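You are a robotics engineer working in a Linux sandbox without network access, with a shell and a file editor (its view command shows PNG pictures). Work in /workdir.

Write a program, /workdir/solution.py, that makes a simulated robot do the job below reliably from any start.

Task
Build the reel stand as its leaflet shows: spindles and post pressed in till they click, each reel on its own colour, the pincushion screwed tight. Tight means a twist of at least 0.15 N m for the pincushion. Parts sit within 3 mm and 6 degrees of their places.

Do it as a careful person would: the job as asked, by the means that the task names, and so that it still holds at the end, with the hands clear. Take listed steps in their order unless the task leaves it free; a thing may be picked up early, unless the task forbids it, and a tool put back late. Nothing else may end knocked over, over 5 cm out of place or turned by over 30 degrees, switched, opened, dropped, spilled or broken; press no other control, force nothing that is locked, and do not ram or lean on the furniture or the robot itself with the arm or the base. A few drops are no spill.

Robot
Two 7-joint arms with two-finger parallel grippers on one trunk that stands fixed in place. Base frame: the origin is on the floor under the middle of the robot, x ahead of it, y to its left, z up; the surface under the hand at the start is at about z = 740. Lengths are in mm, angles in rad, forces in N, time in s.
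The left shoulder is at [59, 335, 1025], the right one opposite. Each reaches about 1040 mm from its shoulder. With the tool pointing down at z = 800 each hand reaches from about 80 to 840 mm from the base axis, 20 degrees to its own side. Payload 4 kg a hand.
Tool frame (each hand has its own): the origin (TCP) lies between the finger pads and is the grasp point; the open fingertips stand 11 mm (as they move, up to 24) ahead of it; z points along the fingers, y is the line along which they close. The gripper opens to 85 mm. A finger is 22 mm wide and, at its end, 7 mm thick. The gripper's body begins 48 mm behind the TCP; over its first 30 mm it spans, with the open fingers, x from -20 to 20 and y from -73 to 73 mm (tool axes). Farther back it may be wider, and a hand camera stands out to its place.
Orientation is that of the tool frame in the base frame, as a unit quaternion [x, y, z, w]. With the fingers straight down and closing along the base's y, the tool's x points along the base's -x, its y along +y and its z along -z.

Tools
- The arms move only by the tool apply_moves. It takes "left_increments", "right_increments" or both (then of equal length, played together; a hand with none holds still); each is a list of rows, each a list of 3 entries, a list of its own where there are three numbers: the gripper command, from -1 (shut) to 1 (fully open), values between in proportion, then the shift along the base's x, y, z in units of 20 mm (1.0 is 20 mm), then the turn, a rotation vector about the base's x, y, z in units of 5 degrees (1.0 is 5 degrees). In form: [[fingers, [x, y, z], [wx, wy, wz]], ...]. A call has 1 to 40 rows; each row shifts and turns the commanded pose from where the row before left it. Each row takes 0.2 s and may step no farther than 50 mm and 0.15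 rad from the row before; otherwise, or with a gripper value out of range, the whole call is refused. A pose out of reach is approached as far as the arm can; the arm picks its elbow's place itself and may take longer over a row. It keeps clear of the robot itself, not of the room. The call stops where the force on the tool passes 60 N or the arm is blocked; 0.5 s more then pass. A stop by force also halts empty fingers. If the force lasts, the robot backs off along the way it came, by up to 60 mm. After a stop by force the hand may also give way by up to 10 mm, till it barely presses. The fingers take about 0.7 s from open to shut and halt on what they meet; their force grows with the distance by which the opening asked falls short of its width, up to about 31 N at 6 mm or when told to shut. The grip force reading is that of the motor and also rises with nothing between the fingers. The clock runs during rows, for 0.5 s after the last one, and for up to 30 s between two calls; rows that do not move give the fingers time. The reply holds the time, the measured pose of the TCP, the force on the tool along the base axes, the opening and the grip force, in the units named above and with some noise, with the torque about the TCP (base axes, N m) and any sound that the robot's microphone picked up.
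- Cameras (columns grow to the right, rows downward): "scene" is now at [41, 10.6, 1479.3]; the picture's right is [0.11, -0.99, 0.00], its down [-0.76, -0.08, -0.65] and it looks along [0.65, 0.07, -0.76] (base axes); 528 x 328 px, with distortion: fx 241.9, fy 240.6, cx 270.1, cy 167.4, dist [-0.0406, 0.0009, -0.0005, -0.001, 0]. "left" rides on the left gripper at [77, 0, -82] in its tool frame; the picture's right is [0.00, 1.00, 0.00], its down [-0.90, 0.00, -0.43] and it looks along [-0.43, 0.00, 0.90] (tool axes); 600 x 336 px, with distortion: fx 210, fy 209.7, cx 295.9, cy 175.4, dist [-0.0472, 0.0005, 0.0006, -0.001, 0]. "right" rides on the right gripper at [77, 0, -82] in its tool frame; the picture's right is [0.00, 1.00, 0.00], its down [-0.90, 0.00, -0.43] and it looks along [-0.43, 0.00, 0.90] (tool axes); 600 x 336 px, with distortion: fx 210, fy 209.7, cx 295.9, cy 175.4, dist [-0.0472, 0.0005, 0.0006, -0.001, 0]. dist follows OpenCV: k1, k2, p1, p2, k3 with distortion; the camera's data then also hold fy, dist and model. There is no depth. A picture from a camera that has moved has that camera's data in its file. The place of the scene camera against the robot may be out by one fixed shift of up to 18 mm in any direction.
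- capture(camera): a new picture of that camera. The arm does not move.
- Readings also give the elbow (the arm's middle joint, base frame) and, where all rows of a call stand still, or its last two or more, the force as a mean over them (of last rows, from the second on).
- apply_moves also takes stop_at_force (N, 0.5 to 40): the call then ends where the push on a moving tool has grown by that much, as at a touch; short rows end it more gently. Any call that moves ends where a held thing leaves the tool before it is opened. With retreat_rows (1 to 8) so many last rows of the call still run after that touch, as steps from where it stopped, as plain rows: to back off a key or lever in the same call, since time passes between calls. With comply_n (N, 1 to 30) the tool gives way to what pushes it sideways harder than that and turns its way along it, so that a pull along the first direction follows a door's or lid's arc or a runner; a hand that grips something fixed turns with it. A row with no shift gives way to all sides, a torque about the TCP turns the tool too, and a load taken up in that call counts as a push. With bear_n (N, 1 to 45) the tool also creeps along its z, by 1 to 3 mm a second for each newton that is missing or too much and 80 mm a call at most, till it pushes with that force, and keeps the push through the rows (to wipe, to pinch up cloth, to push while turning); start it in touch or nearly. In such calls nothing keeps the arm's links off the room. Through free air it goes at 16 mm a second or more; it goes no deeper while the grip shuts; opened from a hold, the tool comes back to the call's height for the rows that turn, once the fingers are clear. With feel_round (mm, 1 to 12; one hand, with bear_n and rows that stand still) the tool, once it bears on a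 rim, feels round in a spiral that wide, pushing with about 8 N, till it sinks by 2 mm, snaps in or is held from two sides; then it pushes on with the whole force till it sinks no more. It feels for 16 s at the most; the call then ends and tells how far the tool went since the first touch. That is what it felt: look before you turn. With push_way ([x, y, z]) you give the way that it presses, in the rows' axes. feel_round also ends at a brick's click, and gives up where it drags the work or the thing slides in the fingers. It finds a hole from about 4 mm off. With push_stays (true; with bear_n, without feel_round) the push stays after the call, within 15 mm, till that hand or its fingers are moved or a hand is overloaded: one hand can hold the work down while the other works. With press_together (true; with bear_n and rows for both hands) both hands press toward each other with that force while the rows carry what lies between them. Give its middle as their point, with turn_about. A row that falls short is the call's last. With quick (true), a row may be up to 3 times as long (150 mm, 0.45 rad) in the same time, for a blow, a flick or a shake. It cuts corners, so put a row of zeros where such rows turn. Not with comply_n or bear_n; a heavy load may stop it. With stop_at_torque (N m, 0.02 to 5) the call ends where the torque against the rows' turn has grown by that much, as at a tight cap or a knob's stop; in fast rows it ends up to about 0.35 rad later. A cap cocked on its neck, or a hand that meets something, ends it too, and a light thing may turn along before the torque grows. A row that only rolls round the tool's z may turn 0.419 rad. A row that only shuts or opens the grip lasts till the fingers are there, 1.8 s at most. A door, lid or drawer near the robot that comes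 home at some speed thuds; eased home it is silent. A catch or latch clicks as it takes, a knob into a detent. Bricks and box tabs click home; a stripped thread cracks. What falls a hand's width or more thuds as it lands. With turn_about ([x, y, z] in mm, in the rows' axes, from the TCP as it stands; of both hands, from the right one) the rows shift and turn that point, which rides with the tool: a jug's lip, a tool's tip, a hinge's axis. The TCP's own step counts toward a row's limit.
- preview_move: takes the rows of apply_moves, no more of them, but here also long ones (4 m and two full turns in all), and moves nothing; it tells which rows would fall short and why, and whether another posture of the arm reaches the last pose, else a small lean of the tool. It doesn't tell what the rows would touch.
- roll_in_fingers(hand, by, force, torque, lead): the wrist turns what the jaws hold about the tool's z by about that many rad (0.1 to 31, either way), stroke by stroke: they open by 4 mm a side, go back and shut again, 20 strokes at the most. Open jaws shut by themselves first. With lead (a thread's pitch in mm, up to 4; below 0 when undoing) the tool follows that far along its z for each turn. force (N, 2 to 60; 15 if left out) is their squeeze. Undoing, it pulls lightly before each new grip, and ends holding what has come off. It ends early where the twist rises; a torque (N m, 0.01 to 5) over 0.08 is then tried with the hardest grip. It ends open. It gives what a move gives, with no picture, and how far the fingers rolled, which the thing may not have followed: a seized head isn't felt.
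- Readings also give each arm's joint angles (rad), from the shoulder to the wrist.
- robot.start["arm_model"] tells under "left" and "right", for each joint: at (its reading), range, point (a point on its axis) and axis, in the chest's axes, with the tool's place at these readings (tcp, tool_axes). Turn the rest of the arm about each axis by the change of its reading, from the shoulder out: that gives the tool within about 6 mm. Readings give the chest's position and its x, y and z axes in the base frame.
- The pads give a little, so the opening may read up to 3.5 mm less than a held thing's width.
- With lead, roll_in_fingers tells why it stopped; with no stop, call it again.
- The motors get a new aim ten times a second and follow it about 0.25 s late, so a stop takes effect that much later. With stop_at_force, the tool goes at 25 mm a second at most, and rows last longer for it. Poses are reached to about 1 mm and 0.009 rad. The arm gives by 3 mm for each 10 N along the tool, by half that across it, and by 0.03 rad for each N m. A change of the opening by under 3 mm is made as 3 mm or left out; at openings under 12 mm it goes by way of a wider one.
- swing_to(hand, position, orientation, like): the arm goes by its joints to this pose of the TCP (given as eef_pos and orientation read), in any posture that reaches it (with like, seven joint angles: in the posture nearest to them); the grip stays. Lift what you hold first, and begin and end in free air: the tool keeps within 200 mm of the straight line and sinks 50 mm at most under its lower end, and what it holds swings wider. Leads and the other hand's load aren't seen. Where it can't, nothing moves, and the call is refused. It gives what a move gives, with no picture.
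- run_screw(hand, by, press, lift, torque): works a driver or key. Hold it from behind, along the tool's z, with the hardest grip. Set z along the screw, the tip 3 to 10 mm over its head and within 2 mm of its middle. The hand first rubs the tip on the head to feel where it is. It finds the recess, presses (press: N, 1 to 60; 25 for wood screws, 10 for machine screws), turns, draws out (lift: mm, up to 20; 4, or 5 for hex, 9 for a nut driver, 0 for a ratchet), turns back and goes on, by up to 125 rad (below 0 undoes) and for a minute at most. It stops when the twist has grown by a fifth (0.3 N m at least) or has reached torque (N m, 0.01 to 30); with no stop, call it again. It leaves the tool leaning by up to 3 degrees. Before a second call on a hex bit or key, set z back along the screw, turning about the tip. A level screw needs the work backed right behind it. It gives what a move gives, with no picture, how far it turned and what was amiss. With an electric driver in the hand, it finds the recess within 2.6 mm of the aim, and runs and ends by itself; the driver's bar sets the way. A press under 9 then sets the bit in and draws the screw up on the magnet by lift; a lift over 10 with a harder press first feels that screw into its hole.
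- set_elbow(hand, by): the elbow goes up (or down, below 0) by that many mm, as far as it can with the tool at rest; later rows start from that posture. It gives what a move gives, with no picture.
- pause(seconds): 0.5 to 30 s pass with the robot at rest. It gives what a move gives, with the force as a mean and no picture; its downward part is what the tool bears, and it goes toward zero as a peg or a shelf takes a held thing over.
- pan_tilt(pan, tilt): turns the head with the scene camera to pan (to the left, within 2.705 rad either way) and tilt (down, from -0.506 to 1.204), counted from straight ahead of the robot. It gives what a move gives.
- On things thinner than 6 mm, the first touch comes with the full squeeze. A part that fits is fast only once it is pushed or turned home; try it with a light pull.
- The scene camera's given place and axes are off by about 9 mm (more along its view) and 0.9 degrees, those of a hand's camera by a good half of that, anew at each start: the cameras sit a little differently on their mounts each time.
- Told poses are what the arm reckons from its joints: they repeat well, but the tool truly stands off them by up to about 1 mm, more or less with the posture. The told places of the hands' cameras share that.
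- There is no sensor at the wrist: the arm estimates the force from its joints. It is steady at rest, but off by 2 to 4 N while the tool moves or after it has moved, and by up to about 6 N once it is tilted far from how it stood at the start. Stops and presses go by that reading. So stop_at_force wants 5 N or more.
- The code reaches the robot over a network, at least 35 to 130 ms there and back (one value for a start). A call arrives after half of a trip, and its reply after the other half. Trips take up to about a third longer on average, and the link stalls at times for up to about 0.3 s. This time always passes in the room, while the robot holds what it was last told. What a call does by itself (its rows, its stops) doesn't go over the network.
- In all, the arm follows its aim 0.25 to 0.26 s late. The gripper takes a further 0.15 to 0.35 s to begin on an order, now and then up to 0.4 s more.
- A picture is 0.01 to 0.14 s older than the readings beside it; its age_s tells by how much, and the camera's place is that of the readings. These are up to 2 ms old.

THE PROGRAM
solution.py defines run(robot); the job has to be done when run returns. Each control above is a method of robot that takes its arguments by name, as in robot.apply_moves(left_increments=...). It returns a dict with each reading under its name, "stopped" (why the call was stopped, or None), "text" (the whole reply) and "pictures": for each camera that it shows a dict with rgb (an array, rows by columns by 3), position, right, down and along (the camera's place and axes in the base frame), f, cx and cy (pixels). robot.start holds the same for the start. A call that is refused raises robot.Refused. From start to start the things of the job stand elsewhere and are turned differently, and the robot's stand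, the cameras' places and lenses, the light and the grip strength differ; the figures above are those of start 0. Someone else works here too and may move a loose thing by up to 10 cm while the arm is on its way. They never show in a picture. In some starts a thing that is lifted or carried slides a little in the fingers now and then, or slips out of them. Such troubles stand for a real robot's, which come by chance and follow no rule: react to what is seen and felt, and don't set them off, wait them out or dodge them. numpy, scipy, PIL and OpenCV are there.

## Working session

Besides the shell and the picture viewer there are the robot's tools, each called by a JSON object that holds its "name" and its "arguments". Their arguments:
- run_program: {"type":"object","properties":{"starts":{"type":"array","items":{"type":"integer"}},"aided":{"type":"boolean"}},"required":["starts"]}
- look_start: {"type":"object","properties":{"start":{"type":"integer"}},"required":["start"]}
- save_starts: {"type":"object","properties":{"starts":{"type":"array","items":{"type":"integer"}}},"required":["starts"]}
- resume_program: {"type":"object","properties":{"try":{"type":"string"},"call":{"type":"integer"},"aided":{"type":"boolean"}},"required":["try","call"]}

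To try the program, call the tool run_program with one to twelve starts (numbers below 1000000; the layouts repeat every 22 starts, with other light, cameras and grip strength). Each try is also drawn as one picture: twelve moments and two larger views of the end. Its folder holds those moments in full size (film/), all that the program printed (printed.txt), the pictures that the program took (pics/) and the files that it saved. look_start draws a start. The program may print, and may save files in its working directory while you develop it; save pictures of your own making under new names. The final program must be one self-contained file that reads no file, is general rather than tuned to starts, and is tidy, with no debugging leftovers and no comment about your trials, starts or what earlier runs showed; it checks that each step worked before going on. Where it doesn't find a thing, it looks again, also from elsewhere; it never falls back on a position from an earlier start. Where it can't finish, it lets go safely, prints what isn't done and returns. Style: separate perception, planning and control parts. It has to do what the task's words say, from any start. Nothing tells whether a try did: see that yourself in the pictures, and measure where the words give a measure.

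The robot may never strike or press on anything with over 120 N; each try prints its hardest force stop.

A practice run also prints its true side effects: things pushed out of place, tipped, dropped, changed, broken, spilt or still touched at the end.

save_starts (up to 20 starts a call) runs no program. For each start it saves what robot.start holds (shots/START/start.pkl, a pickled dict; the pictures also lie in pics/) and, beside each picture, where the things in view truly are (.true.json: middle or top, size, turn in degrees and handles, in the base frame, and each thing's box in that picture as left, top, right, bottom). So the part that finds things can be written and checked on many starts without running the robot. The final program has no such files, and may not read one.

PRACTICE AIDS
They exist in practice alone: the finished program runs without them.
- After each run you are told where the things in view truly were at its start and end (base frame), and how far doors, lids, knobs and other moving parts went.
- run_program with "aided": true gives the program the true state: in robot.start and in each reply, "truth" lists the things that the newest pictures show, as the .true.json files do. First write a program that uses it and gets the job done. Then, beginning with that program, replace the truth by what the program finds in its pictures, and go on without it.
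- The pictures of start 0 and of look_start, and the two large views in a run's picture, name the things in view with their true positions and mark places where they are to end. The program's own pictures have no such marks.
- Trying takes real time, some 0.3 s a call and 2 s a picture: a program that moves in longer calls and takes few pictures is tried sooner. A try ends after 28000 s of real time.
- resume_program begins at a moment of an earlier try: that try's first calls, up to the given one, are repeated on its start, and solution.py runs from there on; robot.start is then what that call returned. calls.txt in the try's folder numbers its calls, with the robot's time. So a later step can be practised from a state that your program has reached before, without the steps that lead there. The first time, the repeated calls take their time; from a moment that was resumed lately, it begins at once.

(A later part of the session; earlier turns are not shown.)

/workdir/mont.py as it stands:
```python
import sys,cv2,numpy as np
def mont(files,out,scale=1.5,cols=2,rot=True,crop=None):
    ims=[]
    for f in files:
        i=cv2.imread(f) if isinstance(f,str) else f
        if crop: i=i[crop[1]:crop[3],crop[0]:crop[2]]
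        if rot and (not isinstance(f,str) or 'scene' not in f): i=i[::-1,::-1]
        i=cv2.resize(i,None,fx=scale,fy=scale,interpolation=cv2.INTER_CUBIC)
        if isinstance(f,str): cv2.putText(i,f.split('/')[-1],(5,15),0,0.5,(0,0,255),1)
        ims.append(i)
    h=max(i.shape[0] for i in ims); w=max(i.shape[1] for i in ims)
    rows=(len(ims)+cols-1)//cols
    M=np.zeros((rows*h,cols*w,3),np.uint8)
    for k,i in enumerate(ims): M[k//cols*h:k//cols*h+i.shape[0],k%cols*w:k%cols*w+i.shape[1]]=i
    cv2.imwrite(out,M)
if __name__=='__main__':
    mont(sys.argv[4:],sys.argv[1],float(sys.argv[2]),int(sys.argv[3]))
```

{"name": "run_program", "arguments": {"starts": [2200,2201,2202,2203,2204,2205,2206,2207,2208,2209,2210,2211]}}

```text
start 2200: the program ran to its end; ended at 956 s after 674 calls; force stops 0; side effects: none; picture: runs/042_start2200/film.png
truly, at the start (base frame, mm): reel stand base middle [714.0, 2.0, 758.0], turned -97.0 degrees; red cotton reel middle [730.0, 418.0, 763.0], turned 61.0 degrees; orange cotton reel middle [625.0, 213.0, 763.0], turned -164.0 degrees; yellow cotton reel middle [786.0, 221.0, 763.0], turned 83.0 degrees; green cotton reel middle [592.0, 404.0, 763.0], turned 150.0 degrees; blue cotton reel middle [544.0, 16.0, 763.0], turned -12.0 degrees; purple cotton reel middle [546.0, 228.0, 763.0], turned 125.0 degrees; bobbin disc middle [666.0, -214.0, 752.0], turned 122.0 degrees; bobbin middle [673.0, -348.0, 746.0], turned -139.0 degrees; bobbin middle [546.0, -139.0, 746.0], turned 64.0 degrees; bobbin middle [784.0, -243.0, 746.0], turned -34.0 degrees; bobbin middle [554.0, -372.0, 746.0], turned -103.0 degrees; spindle middle [578.0, 307.0, 783.0], turned -83.0 degrees; spindle middle [618.0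, 312.0, 783.0], turned -83.0 degrees; spindle middle [658.0, 316.0, 783.0], turned -83.0 degrees; spindle middle [698.0, 321.0, 783.0], turned -83.0 degrees
truly, at the end (base frame, mm): reel stand base middle [715.0, 2.0, 758.0], turned -96.0 degrees; red cotton reel middle [653.0, 48.0, 785.0], turned 29.0 degrees; orange cotton reel middle [724.0, 79.0, 785.0], turned -172.0 degrees; yellow cotton reel middle [786.0, 34.0, 785.0], turned 70.0 degrees; green cotton reel middle [777.0, -44.0, 785.0], turned 116.0 degrees; blue cotton reel middle [706.0, -75.0, 785.0], turned -12.0 degrees; purple cotton reel middle [643.0, -30.0, 785.0], turned 105.0 degrees; bobbin disc middle [715.0, 2.0, 869.0], turned 82.0 degrees; bobbin middle [710.0, -35.0, 871.0], turned -83.0 degrees; bobbin middle [752.0, -3.0, 871.0], turned 57.0 degrees; bobbin middle [678.0, 7.0, 871.0], turned -21.0 degrees; bobbin middle [721.0, 39.0, 871.0], turned -39.0 degrees; spindle middle [786.0, 33.0, 786.0], turned -101.0 degrees; spindle middle [778.0, -44.0, 786.0], turned -106.0 degrees; spindle middle [723.0, 79.0, 786.0], turned -101.0 degrees; spindle middle [707.0, -76.0, 786.0], turned -112.0 degrees
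127 spindle 0.93 [-1.4 -0.4 -4.1]
129 gauged -2.3
670 tight 2156.0 [-0.04 -0.05 -0.01  0.45  0.55] 0.22

start 2201: the program ran to its end; ended at 988 s after 727 calls; force stops 0; side effects: none; picture: runs/042_start2201/film.png
truly, at the start (base frame, mm): reel stand base middle [700.0, 0.0, 758.0], turned -90.0 degrees; red cotton reel middle [659.0, 290.0, 763.0], turned 42.0 degrees; orange cotton reel middle [757.0, 171.0, 763.0], turned 98.0 degrees; yellow cotton reel middle [572.0, 290.0, 763.0], turned -67.0 degrees; green cotton reel middle [556.0, 76.0, 763.0], turned -171.0 degrees; blue cotton reel middle [727.0, 267.0, 763.0], turned -147.0 degrees; purple cotton reel middle [589.0, 212.0, 763.0], turned -155.0 degrees; bobbin disc middle [618.0, -287.0, 752.0], turned 83.0 degrees; bobbin middle [692.0, -382.0, 746.0], turned 41.0 degrees; bobbin middle [659.0, -167.0, 746.0], turned 75.0 degrees; bobbin middle [763.0, -205.0, 746.0], turned -56.0 degrees; bobbin middle [552.0, -134.0, 746.0], turned 122.0 degrees; spindle middle [595.0, 391.0, 783.0], turned -88.0 degrees; spindle middle [635.0, 392.0, 783.0], turned -88.0 degrees; spindle middle [675.0, 393.0, 783.0], turned -88.0 degrees; spindle middle [715.0, 395.0, 783.0], turned -88.0 degrees
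truly, at the end (base frame, mm): reel stand base middle [703.0, 0.0, 758.0], turned -90.0 degrees; red cotton reel middle [636.0, 39.0, 785.0], turned 17.0 degrees; orange cotton reel middle [703.0, 78.0, 785.0], turned 90.0 degrees; yellow cotton reel middle [771.0, 39.0, 785.0], turned -77.0 degrees; green cotton reel middle [770.0, -40.0, 785.0], turned -171.0 degrees; blue cotton reel middle [702.0, -79.0, 785.0], turned -24.0 degrees; purple cotton reel middle [635.0, -40.0, 785.0], turned -173.0 degrees; bobbin disc middle [703.0, 0.0, 869.0], turned 90.0 degrees; bobbin middle [703.0, -38.0, 871.0], turned 110.0 degrees; bobbin middle [704.0, 38.0, 871.0], turned 130.0 degrees; bobbin middle [665.0, 0.0, 871.0], turned -37.0 degrees; bobbin middle [740.0, 0.0, 871.0], turned 118.0 degrees; spindle middle [770.0, 39.0, 786.0], turned -120.0 degrees; spindle middle [770.0, -39.0, 786.0], turned -123.0 degrees; spindle middle [703.0, 78.0, 786.0], turned -116.0 degrees; spindle middle [702.0, -78.0, 786.0], turned -127.0 degrees
Looking again: the reel isn't where it was
  at 148
Looking again: the reel has left the fingers
  at 232
282 reel 0.90 [-2.6  0.4 -4.9]
340 disc 0.85 [-1.   0.1 -7.4]
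724 tight 2142.0 [ 0.06 -0.08  0.09  0.22  0.5 ] 0.13

start 2202: the program ran to its end; ended at 994 s after 691 calls; force stops 0; side effects: none; picture: runs/042_start2202/film.png
truly, at the start (base frame, mm): reel stand base middle [704.0, -73.0, 758.0], turned 94.0 degrees; red cotton reel middle [755.0, 160.0, 763.0], turned -174.0 degrees; orange cotton reel middle [586.0, 85.0, 763.0], turned -59.0 degrees; yellow cotton reel middle [686.0, 125.0, 763.0], turned -143.0 degrees; green cotton reel middle [549.0, -13.0, 763.0], turned 75.0 degrees; blue cotton reel middle [582.0, 163.0, 763.0], turned -117.0 degrees; purple cotton reel middle [793.0, 78.0, 763.0], turned 3.0 degrees; bobbin disc middle [592.0, -278.0, 752.0], turned -97.0 degrees; bobbin middle [562.0, -388.0, 746.0], turned 145.0 degrees; bobbin middle [736.0, -247.0, 746.0], turned -102.0 degrees; bobbin middle [787.0, -391.0, 746.0], turned 44.0 degrees; bobbin middle [808.0, -266.0, 746.0], turned -175.0 degrees; spindle middle [557.0, 278.0, 783.0], turned -97.0 degrees; spindle middle [596.0, 272.0, 783.0], turned -97.0 degrees; spindle middle [636.0, 267.0, 783.0], turned -97.0 degrees; spindle middle [676.0, 262.0, 783.0], turned -97.0 degrees
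truly, at the end (base frame, mm): reel stand base middle [705.0, -73.0, 758.0], turned 95.0 degrees; red cotton reel middle [776.0, -106.0, 785.0], turned 167.0 degrees; orange cotton reel middle [712.0, -151.0, 785.0], turned -70.0 degrees; yellow cotton reel middle [641.0, -118.0, 785.0], turned -162.0 degrees; green cotton reel middle [635.0, -40.0, 785.0], turned 69.0 degrees; blue cotton reel middle [698.0, 5.0, 785.0], turned -127.0 degrees; purple cotton reel middle [769.0, -29.0, 785.0], turned -6.0 degrees; bobbin disc middle [705.0, -73.0, 869.0], turned -85.0 degrees; bobbin middle [742.0, -70.0, 871.0], turned 173.0 degrees; bobbin middle [709.0, -111.0, 871.0], turned -40.0 degrees; bobbin middle [702.0, -35.0, 871.0], turned 123.0 degrees; bobbin middle [668.0, -77.0, 871.0], turned -157.0 degrees; spindle middle [775.0, -107.0, 786.0], turned -123.0 degrees; spindle middle [769.0, -29.0, 786.0], turned -117.0 degrees; spindle middle [711.0, -151.0, 786.0], turned -128.0 degrees; spindle middle [698.0, 4.0, 786.0], turned -119.0 degrees
287 pressed on post True
688 tight 2170.0 [0.12 0.12 0.31 0.19 0.42] 0.15

start 2203: the program ran to its end; ended at 955 s after 675 calls; force stops 0; side effects: none; picture: runs/042_start2203/film.png
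truly, at the start (base frame, mm): reel stand base middle [706.0, -1.0, 758.0], turned -87.0 degrees; red cotton reel middle [556.0, 93.0, 763.0], turned -137.0 degrees; orange cotton reel middle [544.0, 12.0, 763.0], turned -140.0 degrees; yellow cotton reel middle [660.0, 419.0, 763.0], turned -44.0 degrees; green cotton reel middle [650.0, 185.0, 763.0], turned 5.0 degrees; blue cotton reel middle [727.0, 175.0, 763.0], turned -78.0 degrees; purple cotton reel middle [647.0, 267.0, 763.0], turned -144.0 degrees; bobbin disc middle [603.0, -255.0, 752.0], turned -83.0 degrees; bobbin middle [699.0, -309.0, 746.0], turned 120.0 degrees; bobbin middle [730.0, -169.0, 746.0], turned 3.0 degrees; bobbin middle [549.0, -150.0, 746.0], turned 83.0 degrees; bobbin middle [761.0, -261.0, 746.0], turned -100.0 degrees; spindle middle [590.0, 352.0, 783.0], turned -92.0 degrees; spindle middle [630.0, 351.0, 783.0], turned -92.0 degrees; spindle middle [670.0, 349.0, 783.0], turned -92.0 degrees; spindle middle [710.0, 347.0, 783.0], turned -92.0 degrees
truly, at the end (base frame, mm): reel stand base middle [709.0, 1.0, 758.0], turned -89.0 degrees; red cotton reel middle [640.0, 39.0, 785.0], turned -134.0 degrees; orange cotton reel middle [708.0, 79.0, 785.0], turned -129.0 degrees; yellow cotton reel middle [776.0, 41.0, 785.0], turned -75.0 degrees; green cotton reel middle [777.0, -37.0, 785.0], turned -12.0 degrees; blue cotton reel middle [710.0, -76.0, 785.0], turned -102.0 degrees; purple cotton reel middle [643.0, -39.0, 785.0], turned -173.0 degrees; bobbin disc middle [709.0, 1.0, 869.0], turned -89.0 degrees; bobbin middle [709.0, -36.0, 871.0], turned 179.0 degrees; bobbin middle [709.0, 39.0, 871.0], turned 56.0 degrees; bobbin middle [747.0, 2.0, 871.0],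 turned 85.0 degrees; bobbin middle [672.0, 0.0, 871.0], turned -78.0 degrees; spindle middle [777.0, -37.0, 786.0], turned -124.0 degrees; spindle middle [776.0, 41.0, 786.0], turned -119.0 degrees; spindle middle [710.0, -77.0, 786.0], turned -129.0 degrees; spindle middle [708.0, 79.0, 786.0], turned -117.0 degrees
244 reel 0.93 [ -0.2   0.3 -19.8]
360 bobbin 0.81 [-1.9 -0.7 -3.4]
671 tight 2156.0 [-0.12 -0.08  0.11  0.38  0.59] 0.1

start 2204: the program ran to its end; ended at 1182 s after 805 calls; force stops 0; side effects: none; picture: runs/042_start2204/film.png
truly, at the start (base frame, mm): reel stand base middle [728.0, -97.0, 758.0], turned -90.0 degrees; red cotton reel middle [558.0, 4.0, 763.0], turned -119.0 degrees; orange cotton reel middle [574.0, 67.0, 763.0], turned 3.0 degrees; yellow cotton reel middle [634.0, 68.0, 763.0], turned 64.0 degrees; green cotton reel middle [745.0, 118.0, 763.0], turned -32.0 degrees; blue cotton reel middle [775.0, 181.0, 763.0], turned 94.0 degrees; purple cotton reel middle [554.0, -71.0, 763.0], turned -54.0 degrees; bobbin disc middle [681.0, -303.0, 752.0], turned -173.0 degrees; bobbin middle [581.0, -274.0, 746.0], turned -113.0 degrees; bobbin middle [585.0, -449.0, 746.0], turned -4.0 degrees; bobbin middle [535.0, -261.0, 746.0], turned -54.0 degrees; bobbin middle [815.0, -397.0, 746.0], turned 151.0 degrees; spindle middle [585.0, 264.0, 783.0], turned -81.0 degrees; spindle middle [624.0, 271.0, 783.0], turned -81.0 degrees; spindle middle [663.0, 277.0, 783.0], turned -81.0 degrees; spindle middle [703.0, 284.0, 783.0], turned -81.0 degrees
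truly, at the end (base frame, mm): reel stand base middle [728.0, -96.0, 758.0], turned -90.0 degrees; red cotton reel middle [661.0, -58.0, 785.0], turned -121.0 degrees; orange cotton reel middle [728.0, -19.0, 785.0], turned 2.0 degrees; yellow cotton reel middle [796.0, -58.0, 785.0], turned 50.0 degrees; green cotton reel middle [796.0, -135.0, 785.0], turned -51.0 degrees; blue cotton reel middle [728.0, -174.0, 785.0], turned 68.0 degrees; purple cotton reel middle [661.0, -136.0, 785.0], turned -62.0 degrees; bobbin disc middle [728.0, -96.0, 869.0], turned -179.0 degrees; bobbin middle [729.0, -134.0, 871.0], turned -62.0 degrees; bobbin middle [728.0, -59.0, 871.0], turned 82.0 degrees; bobbin middle [766.0, -95.0, 871.0], turned -44.0 degrees; bobbin middle [691.0, -97.0, 871.0], turned 177.0 degrees; spindle middle [796.0, -135.0, 786.0], turned -106.0 degrees; spindle middle [796.0, -57.0, 786.0], turned -103.0 degrees; spindle middle [728.0, -174.0, 786.0], turned -113.0 degrees; spindle middle [728.0, -18.0, 786.0], turned -104.0 degrees
Looking again: the spindle has left the fingers
  at 115
fallen 0.85 [(56, 0.41), (72, 0.46), (113, 0.48), (118, 0.41)]
143 inspect spindle [714. 119. 744.] 0.85
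lead -0.36 -0.99
143 right spindle [714. 119. 744.] left 8.1 lean -15 75.0 to [725. 195. 744.] 90
156 set down spindle (0, 0) -0.3
158 right spindle [688. 190. 744.] left 0.1 lean -15 8 to [624. 272. 746.] 0
178 set down spindle (0, 0) 0.2
spot 0.39
243 reel 0.91 [ 0.3 -0.8 -3.1]
Looking again: the reel isn't where it was
  at 278
399 pressed on post True
469 bobbin 0.45 [-1.  -0.8 -0.1]
801 tight 2156.0 [ 0.06 -0.06 -0.08  0.3   0.66] 0.16

start 2205: the program ran to its end; ended at 1042 s after 749 calls; force stops 0; side effects: none; picture: runs/042_start2205/film.png
truly, at the start (base frame, mm): reel stand base middle [719.0, 14.0, 758.0], turned -83.0 degrees; red cotton reel middle [799.0, 191.0, 763.0], turned -80.0 degrees; orange cotton reel middle [601.0, 186.0, 763.0], turned 78.0 degrees; yellow cotton reel middle [672.0, 413.0, 763.0], turned -45.0 degrees; green cotton reel middle [555.0, -25.0, 763.0], turned -15.0 degrees; blue cotton reel middle [600.0, 411.0, 763.0], turned 20.0 degrees; purple cotton reel middle [716.0, 247.0, 763.0], turned 149.0 degrees; bobbin disc middle [660.0, -200.0, 752.0], turned -117.0 degrees; bobbin middle [645.0, -305.0, 746.0], turned 32.0 degrees; bobbin middle [549.0, -332.0, 746.0], turned 81.0 degrees; bobbin middle [663.0, -355.0, 746.0], turned 103.0 degrees; bobbin middle [712.0, -314.0, 746.0], turned -144.0 degrees; spindle middle [595.0, 350.0, 783.0], turned -90.0 degrees; spindle middle [635.0, 350.0, 783.0], turned -90.0 degrees; spindle middle [675.0, 350.0, 783.0], turned -90.0 degrees; spindle middle [715.0, 350.0, 783.0], turned -90.0 degrees
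truly, at the end (base frame, mm): reel stand base middle [722.0, 14.0, 758.0], turned -84.0 degrees; red cotton reel middle [650.0, 45.0, 785.0], turned -99.0 degrees; orange cotton reel middle [713.0, 91.0, 785.0], turned 71.0 degrees; yellow cotton reel middle [785.0, 60.0, 785.0], turned -96.0 degrees; green cotton reel middle [793.0, -18.0, 785.0], turned -24.0 degrees; blue cotton reel middle [730.0, -63.0, 785.0], turned -48.0 degrees; purple cotton reel middle [658.0, -32.0, 785.0], turned 127.0 degrees; bobbin disc middle [722.0, 14.0, 869.0], turned -85.0 degrees; bobbin middle [725.0, -23.0, 871.0], turned 94.0 degrees; bobbin middle [759.0, 18.0, 871.0], turned 104.0 degrees; bobbin middle [719.0, 52.0, 871.0], turned -175.0 degrees; bobbin middle [684.0, 11.0, 871.0], turned -118.0 degrees; spindle middle [793.0, -17.0, 786.0], turned -118.0 degrees; spindle middle [785.0, 60.0, 786.0], turned -113.0 degrees; spindle middle [730.0, -63.0, 786.0], turned -124.0 degrees; spindle middle [713.0, 92.0, 786.0], turned -112.0 degrees
Looking again: the cushion isn't where it was
  at 375
Looking again: the cushion isn't where it was
  at 399
Looking again: the cushion isn't where it was
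  at 421
746 tight 2142.0 [-0.16 -0.09  0.06  0.23  0.47] 0.14

start 2206: the program ran to its end; ended at 964 s after 689 calls; force stops 0; side effects: none; picture: runs/042_start2206/film.png
truly, at the start (base frame, mm): reel stand base middle [691.0, 108.0, 758.0], turned -13.0 degrees; red cotton reel middle [639.0, 367.0, 763.0], turned -62.0 degrees; orange cotton reel middle [542.0, 371.0, 763.0], turned -167.0 degrees; yellow cotton reel middle [795.0, 497.0, 763.0], turned -87.0 degrees; green cotton reel middle [640.0, 281.0, 763.0], turned -96.0 degrees; blue cotton reel middle [759.0, 304.0, 763.0], turned -61.0 degrees; purple cotton reel middle [762.0, 379.0, 763.0], turned -89.0 degrees; bobbin disc middle [609.0, -108.0, 752.0], turned -94.0 degrees; bobbin middle [618.0, -225.0, 746.0], turned 140.0 degrees; bobbin middle [814.0, -231.0, 746.0], turned -29.0 degrees; bobbin middle [554.0, -260.0, 746.0], turned 149.0 degrees; bobbin middle [805.0, -75.0, 746.0], turned -175.0 degrees; spindle middle [590.0, 442.0, 783.0], turned -92.0 degrees; spindle middle [630.0, 441.0, 783.0], turned -92.0 degrees; spindle middle [670.0, 440.0, 783.0], turned -92.0 degrees; spindle middle [710.0, 439.0, 783.0], turned -92.0 degrees
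truly, at the end (base frame, mm): reel stand base middle [694.0, 108.0, 758.0], turned -12.0 degrees; red cotton reel middle [642.0, 51.0, 785.0], turned -90.0 degrees; orange cotton reel middle [618.0, 125.0, 785.0], turned 170.0 degrees; yellow cotton reel middle [670.0, 184.0, 785.0], turned -133.0 degrees; green cotton reel middle [746.0, 167.0, 785.0], turned -104.0 degrees; blue cotton reel middle [770.0, 92.0, 785.0], turned -78.0 degrees; purple cotton reel middle [718.0, 34.0, 785.0], turned -67.0 degrees; bobbin disc middle [694.0, 108.0, 869.0], turned -102.0 degrees; bobbin middle [702.0, 146.0, 871.0], turned -174.0 degrees; bobbin middle [657.0, 116.0, 871.0], turned -18.0 degrees; bobbin middle [731.0, 101.0, 871.0], turned 143.0 degrees; bobbin middle [686.0, 71.0, 871.0], turned -152.0 degrees; spindle middle [770.0, 92.0, 786.0], turned -122.0 degrees; spindle middle [746.0, 166.0, 786.0], turned -116.0 degrees; spindle middle [718.0, 34.0, 786.0], turned -127.0 degrees; spindle middle [641.0, 51.0, 786.0], turned -126.0 degrees
74 spindle 0.86 [-1.   0.5 -4.1]
76 gauged -2.1
392 cushion 1.00 [ 0.5  0.1 -2.5]
685 tight 2142.0 [-0.06  0.1   0.07  0.5   0.46] 0.27

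start 2207: the program ran to its end; ended at 968 s after 672 calls; force stops 0; side effects: none; picture: runs/042_start2207/film.png
truly, at the start (base frame, mm): reel stand base middle [704.0, -12.0, 758.0], turned -91.0 degrees; red cotton reel middle [646.0, 138.0, 763.0], turned -85.0 degrees; orange cotton reel middle [799.0, 275.0, 763.0], turned -157.0 degrees; yellow cotton reel middle [563.0, 125.0, 763.0], turned 89.0 degrees; green cotton reel middle [658.0, 281.0, 763.0], turned 21.0 degrees; blue cotton reel middle [626.0, 208.0, 763.0], turned 10.0 degrees; purple cotton reel middle [777.0, 179.0, 763.0], turned 37.0 degrees; bobbin disc middle [606.0, -230.0, 752.0], turned -114.0 degrees; bobbin middle [814.0, -370.0, 746.0], turned -97.0 degrees; bobbin middle [564.0, 43.0, 746.0], turned -126.0 degrees; bobbin middle [729.0, -309.0, 746.0], turned -153.0 degrees; bobbin middle [643.0, -391.0, 746.0], turned 46.0 degrees; spindle middle [572.0, 368.0, 783.0], turned -91.0 degrees; spindle middle [612.0, 368.0, 783.0], turned -91.0 degrees; spindle middle [652.0, 367.0, 783.0], turned -91.0 degrees; spindle middle [692.0, 367.0, 783.0], turned -91.0 degrees
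truly, at the end (base frame, mm): reel stand base middle [707.0, -11.0, 758.0], turned -91.0 degrees; red cotton reel middle [640.0, 29.0, 785.0], turned -96.0 degrees; orange cotton reel middle [708.0, 67.0, 785.0], turned -174.0 degrees; yellow cotton reel middle [776.0, 27.0, 785.0], turned 87.0 degrees; green cotton reel middle [774.0, -50.0, 785.0], turned -3.0 degrees; blue cotton reel middle [706.0, -89.0, 785.0], turned -11.0 degrees; purple cotton reel middle [638.0, -49.0, 785.0], turned 15.0 degrees; bobbin disc middle [707.0, -11.0, 869.0], turned -92.0 degrees; bobbin middle [669.0, -10.0, 871.0], turned -66.0 degrees; bobbin middle [744.0, -12.0, 871.0], turned -115.0 degrees; bobbin middle [706.0, -48.0, 871.0], turned -93.0 degrees; bobbin middle [708.0, 27.0, 871.0], turned 120.0 degrees; spindle middle [775.0, 27.0, 786.0], turned -119.0 degrees; spindle middle [773.0, -51.0, 786.0], turned -123.0 degrees; spindle middle [705.0, -89.0, 786.0], turned -128.0 degrees; spindle middle [640.0, 29.0, 786.0], turned -121.0 degrees
669 tight 2142.0 [ 0.16 -0.06 -0.18  0.2   0.46] 0.22

start 2208: the program ran to its end; ended at 979 s after 672 calls; force stops 0; side effects: none; picture: runs/042_start2208/film.png
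truly, at the start (base frame, mm): reel stand base middle [704.0, -10.0, 758.0], turned -83.0 degrees; red cotton reel middle [528.0, 105.0, 763.0], turned -54.0 degrees; orange cotton reel middle [593.0, 294.0, 763.0], turned -80.0 degrees; yellow cotton reel middle [719.0, 284.0, 763.0], turned -8.0 degrees; green cotton reel middle [728.0, 205.0, 763.0], turned -140.0 degrees; blue cotton reel middle [657.0, 244.0, 763.0], turned 23.0 degrees; purple cotton reel middle [802.0, 236.0, 763.0], turned 100.0 degrees; bobbin disc middle [611.0, -207.0, 752.0], turned -173.0 degrees; bobbin middle [725.0, -169.0, 746.0], turned -61.0 degrees; bobbin middle [762.0, -349.0, 746.0], turned 177.0 degrees; bobbin middle [605.0, -320.0, 746.0], turned -165.0 degrees; bobbin middle [680.0, -332.0, 746.0], turned 16.0 degrees; spindle middle [605.0, 356.0, 783.0], turned -90.0 degrees; spindle middle [645.0, 356.0, 783.0], turned -90.0 degrees; spindle middle [685.0, 356.0, 783.0], turned -90.0 degrees; spindle middle [725.0, 356.0, 783.0], turned -90.0 degrees
truly, at the end (base frame, mm): reel stand base middle [706.0, -7.0, 758.0], turned -84.0 degrees; red cotton reel middle [635.0, 24.0, 785.0], turned -56.0 degrees; orange cotton reel middle [698.0, 70.0, 785.0], turned -78.0 degrees; yellow cotton reel middle [769.0, 39.0, 785.0], turned -26.0 degrees; green cotton reel middle [778.0, -38.0, 785.0], turned -158.0 degrees; blue cotton reel middle [715.0, -85.0, 785.0], turned -1.0 degrees; purple cotton reel middle [643.0, -53.0, 785.0], turned 74.0 degrees; bobbin disc middle [706.0, -7.0, 869.0], turned -174.0 degrees; bobbin middle [703.0, 31.0, 871.0], turned 4.0 degrees; bobbin middle [669.0, -11.0, 871.0], turned -154.0 degrees; bobbin middle [744.0, -3.0, 871.0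], turned -143.0 degrees; bobbin middle [710.0, -45.0, 871.0], turned 90.0 degrees; spindle middle [778.0, -39.0, 786.0], turned -121.0 degrees; spindle middle [769.0, 39.0, 786.0], turned -116.0 degrees; spindle middle [715.0, -85.0, 786.0], turned -126.0 degrees; spindle middle [698.0, 70.0, 786.0], turned -116.0 degrees
321 bobbin 0.43 [ 0.   0.5 -0.1]
338 bobbin 0.38 [-0.3  0.6  0. ]
669 tight 2170.0 [-0.02  0.02  0.22  0.27  0.83] 0.16

start 2209: the program ran to its end; ended at 934 s after 669 calls; force stops 0; side effects: none; picture: runs/042_start2209/film.png
truly, at the start (base frame, mm): reel stand base middle [694.0, 39.0, 758.0], turned 175.0 degrees; red cotton reel middle [610.0, 202.0, 763.0], turned -173.0 degrees; orange cotton reel middle [570.0, 411.0, 763.0], turned -29.0 degrees; yellow cotton reel middle [608.0, 268.0, 763.0], turned -124.0 degrees; green cotton reel middle [732.0, 434.0, 763.0], turned -151.0 degrees; blue cotton reel middle [660.0, 408.0, 763.0], turned -169.0 degrees; purple cotton reel middle [740.0, 241.0, 763.0], turned -19.0 degrees; bobbin disc middle [597.0, -234.0, 752.0], turned -165.0 degrees; bobbin middle [517.0, -18.0, 746.0], turned 59.0 degrees; bobbin middle [702.0, -286.0, 746.0], turned 104.0 degrees; bobbin middle [648.0, -134.0, 746.0], turned -100.0 degrees; bobbin middle [718.0, -351.0, 746.0], turned 80.0 degrees; spindle middle [604.0, 340.0, 783.0], turned -91.0 degrees; spindle middle [644.0, 339.0, 783.0], turned -91.0 degrees; spindle middle [684.0, 338.0, 783.0], turned -91.0 degrees; spindle middle [724.0, 337.0, 783.0], turned -91.0 degrees
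truly, at the end (base frame, mm): reel stand base middle [696.0, 41.0, 758.0], turned 176.0 degrees; red cotton reel middle [741.0, 105.0, 785.0], turned 172.0 degrees; orange cotton reel middle [774.0, 34.0, 785.0], turned -61.0 degrees; yellow cotton reel middle [730.0, -30.0, 785.0], turned -146.0 degrees; green cotton reel middle [652.0, -23.0, 785.0], turned 166.0 degrees; blue cotton reel middle [618.0, 47.0, 785.0], turned 157.0 degrees; purple cotton reel middle [663.0, 111.0, 785.0], turned -33.0 degrees; bobbin disc middle [696.0, 40.0, 869.0], turned 175.0 degrees; bobbin middle [733.0, 37.0, 871.0], turned 74.0 degrees; bobbin middle [693.0, 3.0, 871.0], turned 156.0 degrees; bobbin middle [699.0, 78.0, 871.0], turned -55.0 degrees; bobbin middle [659.0, 43.0, 871.0], turned 102.0 degrees; spindle middle [774.0, 35.0, 786.0], turned -115.0 degrees; spindle middle [740.0, 105.0, 786.0], turned -110.0 degrees; spindle middle [729.0, -30.0, 786.0], turned -121.0 degrees; spindle middle [652.0, -24.0, 786.0], turned -124.0 degrees
665 tight 2156.0 [0.05 0.1  0.01 0.21 0.54] 0.28

start 2210: the program ran to its end; ended at 994 s after 686 calls; force stops 0; side effects: none; picture: runs/042_start2210/film.png
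truly, at the start (base frame, mm): reel stand base middle [638.0, -46.0, 758.0], turned -86.0 degrees; red cotton reel middle [568.0, 412.0, 763.0], turned -68.0 degrees; orange cotton reel middle [539.0, 296.0, 763.0], turned -13.0 degrees; yellow cotton reel middle [778.0, 262.0, 763.0], turned -109.0 degrees; green cotton reel middle [709.0, 124.0, 763.0], turned -78.0 degrees; blue cotton reel middle [592.0, 117.0, 763.0], turned 175.0 degrees; purple cotton reel middle [776.0, 112.0, 763.0], turned -101.0 degrees; bobbin disc middle [622.0, -287.0, 752.0], turned 178.0 degrees; bobbin middle [777.0, -396.0, 746.0], turned 56.0 degrees; bobbin middle [716.0, -353.0, 746.0], turned 151.0 degrees; bobbin middle [639.0, -370.0, 746.0], turned 59.0 degrees; bobbin middle [710.0, -249.0, 746.0], turned -97.0 degrees; spindle middle [601.0, 346.0, 783.0], turned -91.0 degrees; spindle middle [641.0, 345.0, 783.0], turned -91.0 degrees; spindle middle [681.0, 344.0, 783.0], turned -91.0 degrees; spindle middle [721.0, 343.0, 783.0], turned -91.0 degrees
truly, at the end (base frame, mm): reel stand base middle [639.0, -45.0, 758.0], turned -86.0 degrees; red cotton reel middle [570.0, -11.0, 785.0], turned -111.0 degrees; orange cotton reel middle [635.0, 33.0, 785.0], turned 16.0 degrees; yellow cotton reel middle [705.0, -2.0, 785.0], turned -132.0 degrees; green cotton reel middle [710.0, -79.0, 785.0], turned -93.0 degrees; blue cotton reel middle [645.0, -123.0, 785.0], turned 158.0 degrees; purple cotton reel middle [575.0, -88.0, 785.0], turned -123.0 degrees; bobbin disc middle [640.0, -45.0, 869.0], turned -176.0 degrees; bobbin middle [602.0, -48.0, 871.0], turned 82.0 degrees; bobbin middle [637.0, -8.0, 871.0], turned -138.0 degrees; bobbin middle [642.0, -83.0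, 871.0], turned -41.0 degrees; spindle middle [709.0, -79.0, 786.0], turned -126.0 degrees; spindle middle [704.0, -2.0, 786.0], turned -120.0 degrees; spindle middle [645.0, -123.0, 786.0], turned -130.0 degrees; spindle middle [634.0, 33.0, 786.0], turned -120.0 degrees; spindle middle [575.0, -89.0, 786.0], turned -131.0 degrees
368 bobbin 0.79 [-2.1 -0.5 -3.3]
682 tight 2156.0 [ 0.06 -0.11 -0.02  0.33  0.77] 0.2

start 2211: the program ran to its end; ended at 964 s after 678 calls; force stops 0; side effects: none; picture: runs/042_start2211/film.png
truly, at the start (base frame, mm): reel stand base middle [717.0, 83.0, 758.0], turned 180.0 degrees; red cotton reel middle [723.0, 371.0, 763.0], turned -155.0 degrees; orange cotton reel middle [533.0, 356.0, 763.0], turned 16.0 degrees; yellow cotton reel middle [601.0, 249.0, 763.0], turned -82.0 degrees; green cotton reel middle [568.0, 148.0, 763.0], turned 157.0 degrees; blue cotton reel middle [794.0, 513.0, 763.0], turned -129.0 degrees; purple cotton reel middle [702.0, 277.0, 763.0], turned -164.0 degrees; bobbin disc middle [634.0, -213.0, 752.0], turned 92.0 degrees; bobbin middle [588.0, -56.0, 746.0], turned 169.0 degrees; bobbin middle [822.0, -161.0, 746.0], turned 10.0 degrees; bobbin middle [632.0, -54.0, 746.0], turned 119.0 degrees; bobbin middle [778.0, -171.0, 746.0], turned -48.0 degrees; spindle middle [595.0, 450.0, 783.0], turned -90.0 degrees; spindle middle [635.0, 450.0, 783.0], turned -90.0 degrees; spindle middle [675.0, 450.0, 783.0], turned -90.0 degrees; spindle middle [715.0, 450.0, 783.0], turned -90.0 degrees
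truly, at the end (base frame, mm): reel stand base middle [719.0, 83.0, 758.0], turned 180.0 degrees; red cotton reel middle [759.0, 150.0, 785.0], turned -173.0 degrees; orange cotton reel middle [798.0, 83.0, 785.0], turned -5.0 degrees; yellow cotton reel middle [759.0, 15.0, 785.0], turned -98.0 degrees; green cotton reel middle [681.0, 15.0, 785.0], turned 151.0 degrees; blue cotton reel middle [642.0, 83.0, 785.0], turned -177.0 degrees; purple cotton reel middle [681.0, 150.0, 785.0], turned -177.0 degrees; bobbin disc middle [719.0, 83.0, 869.0], turned 91.0 degrees; bobbin middle [757.0, 83.0, 871.0], turned -174.0 degrees; bobbin middle [682.0, 83.0, 871.0], turned 21.0 degrees; bobbin middle [719.0, 120.0, 871.0], turned 97.0 degrees; bobbin middle [720.0, 45.0, 871.0], turned -1.0 degrees; spindle middle [797.0, 83.0, 786.0], turned -121.0 degrees; spindle middle [758.0, 150.0, 786.0], turned -115.0 degrees; spindle middle [758.0, 15.0, 786.0], turned -126.0 degrees; spindle middle [680.0, 150.0, 786.0], turned -116.0 degrees
381 cushion 0.96 [-0.7  0.8 -2.3]
675 tight 2156.0 [-0.09 -0.1   0.04  0.44  0.79] 0.18
```

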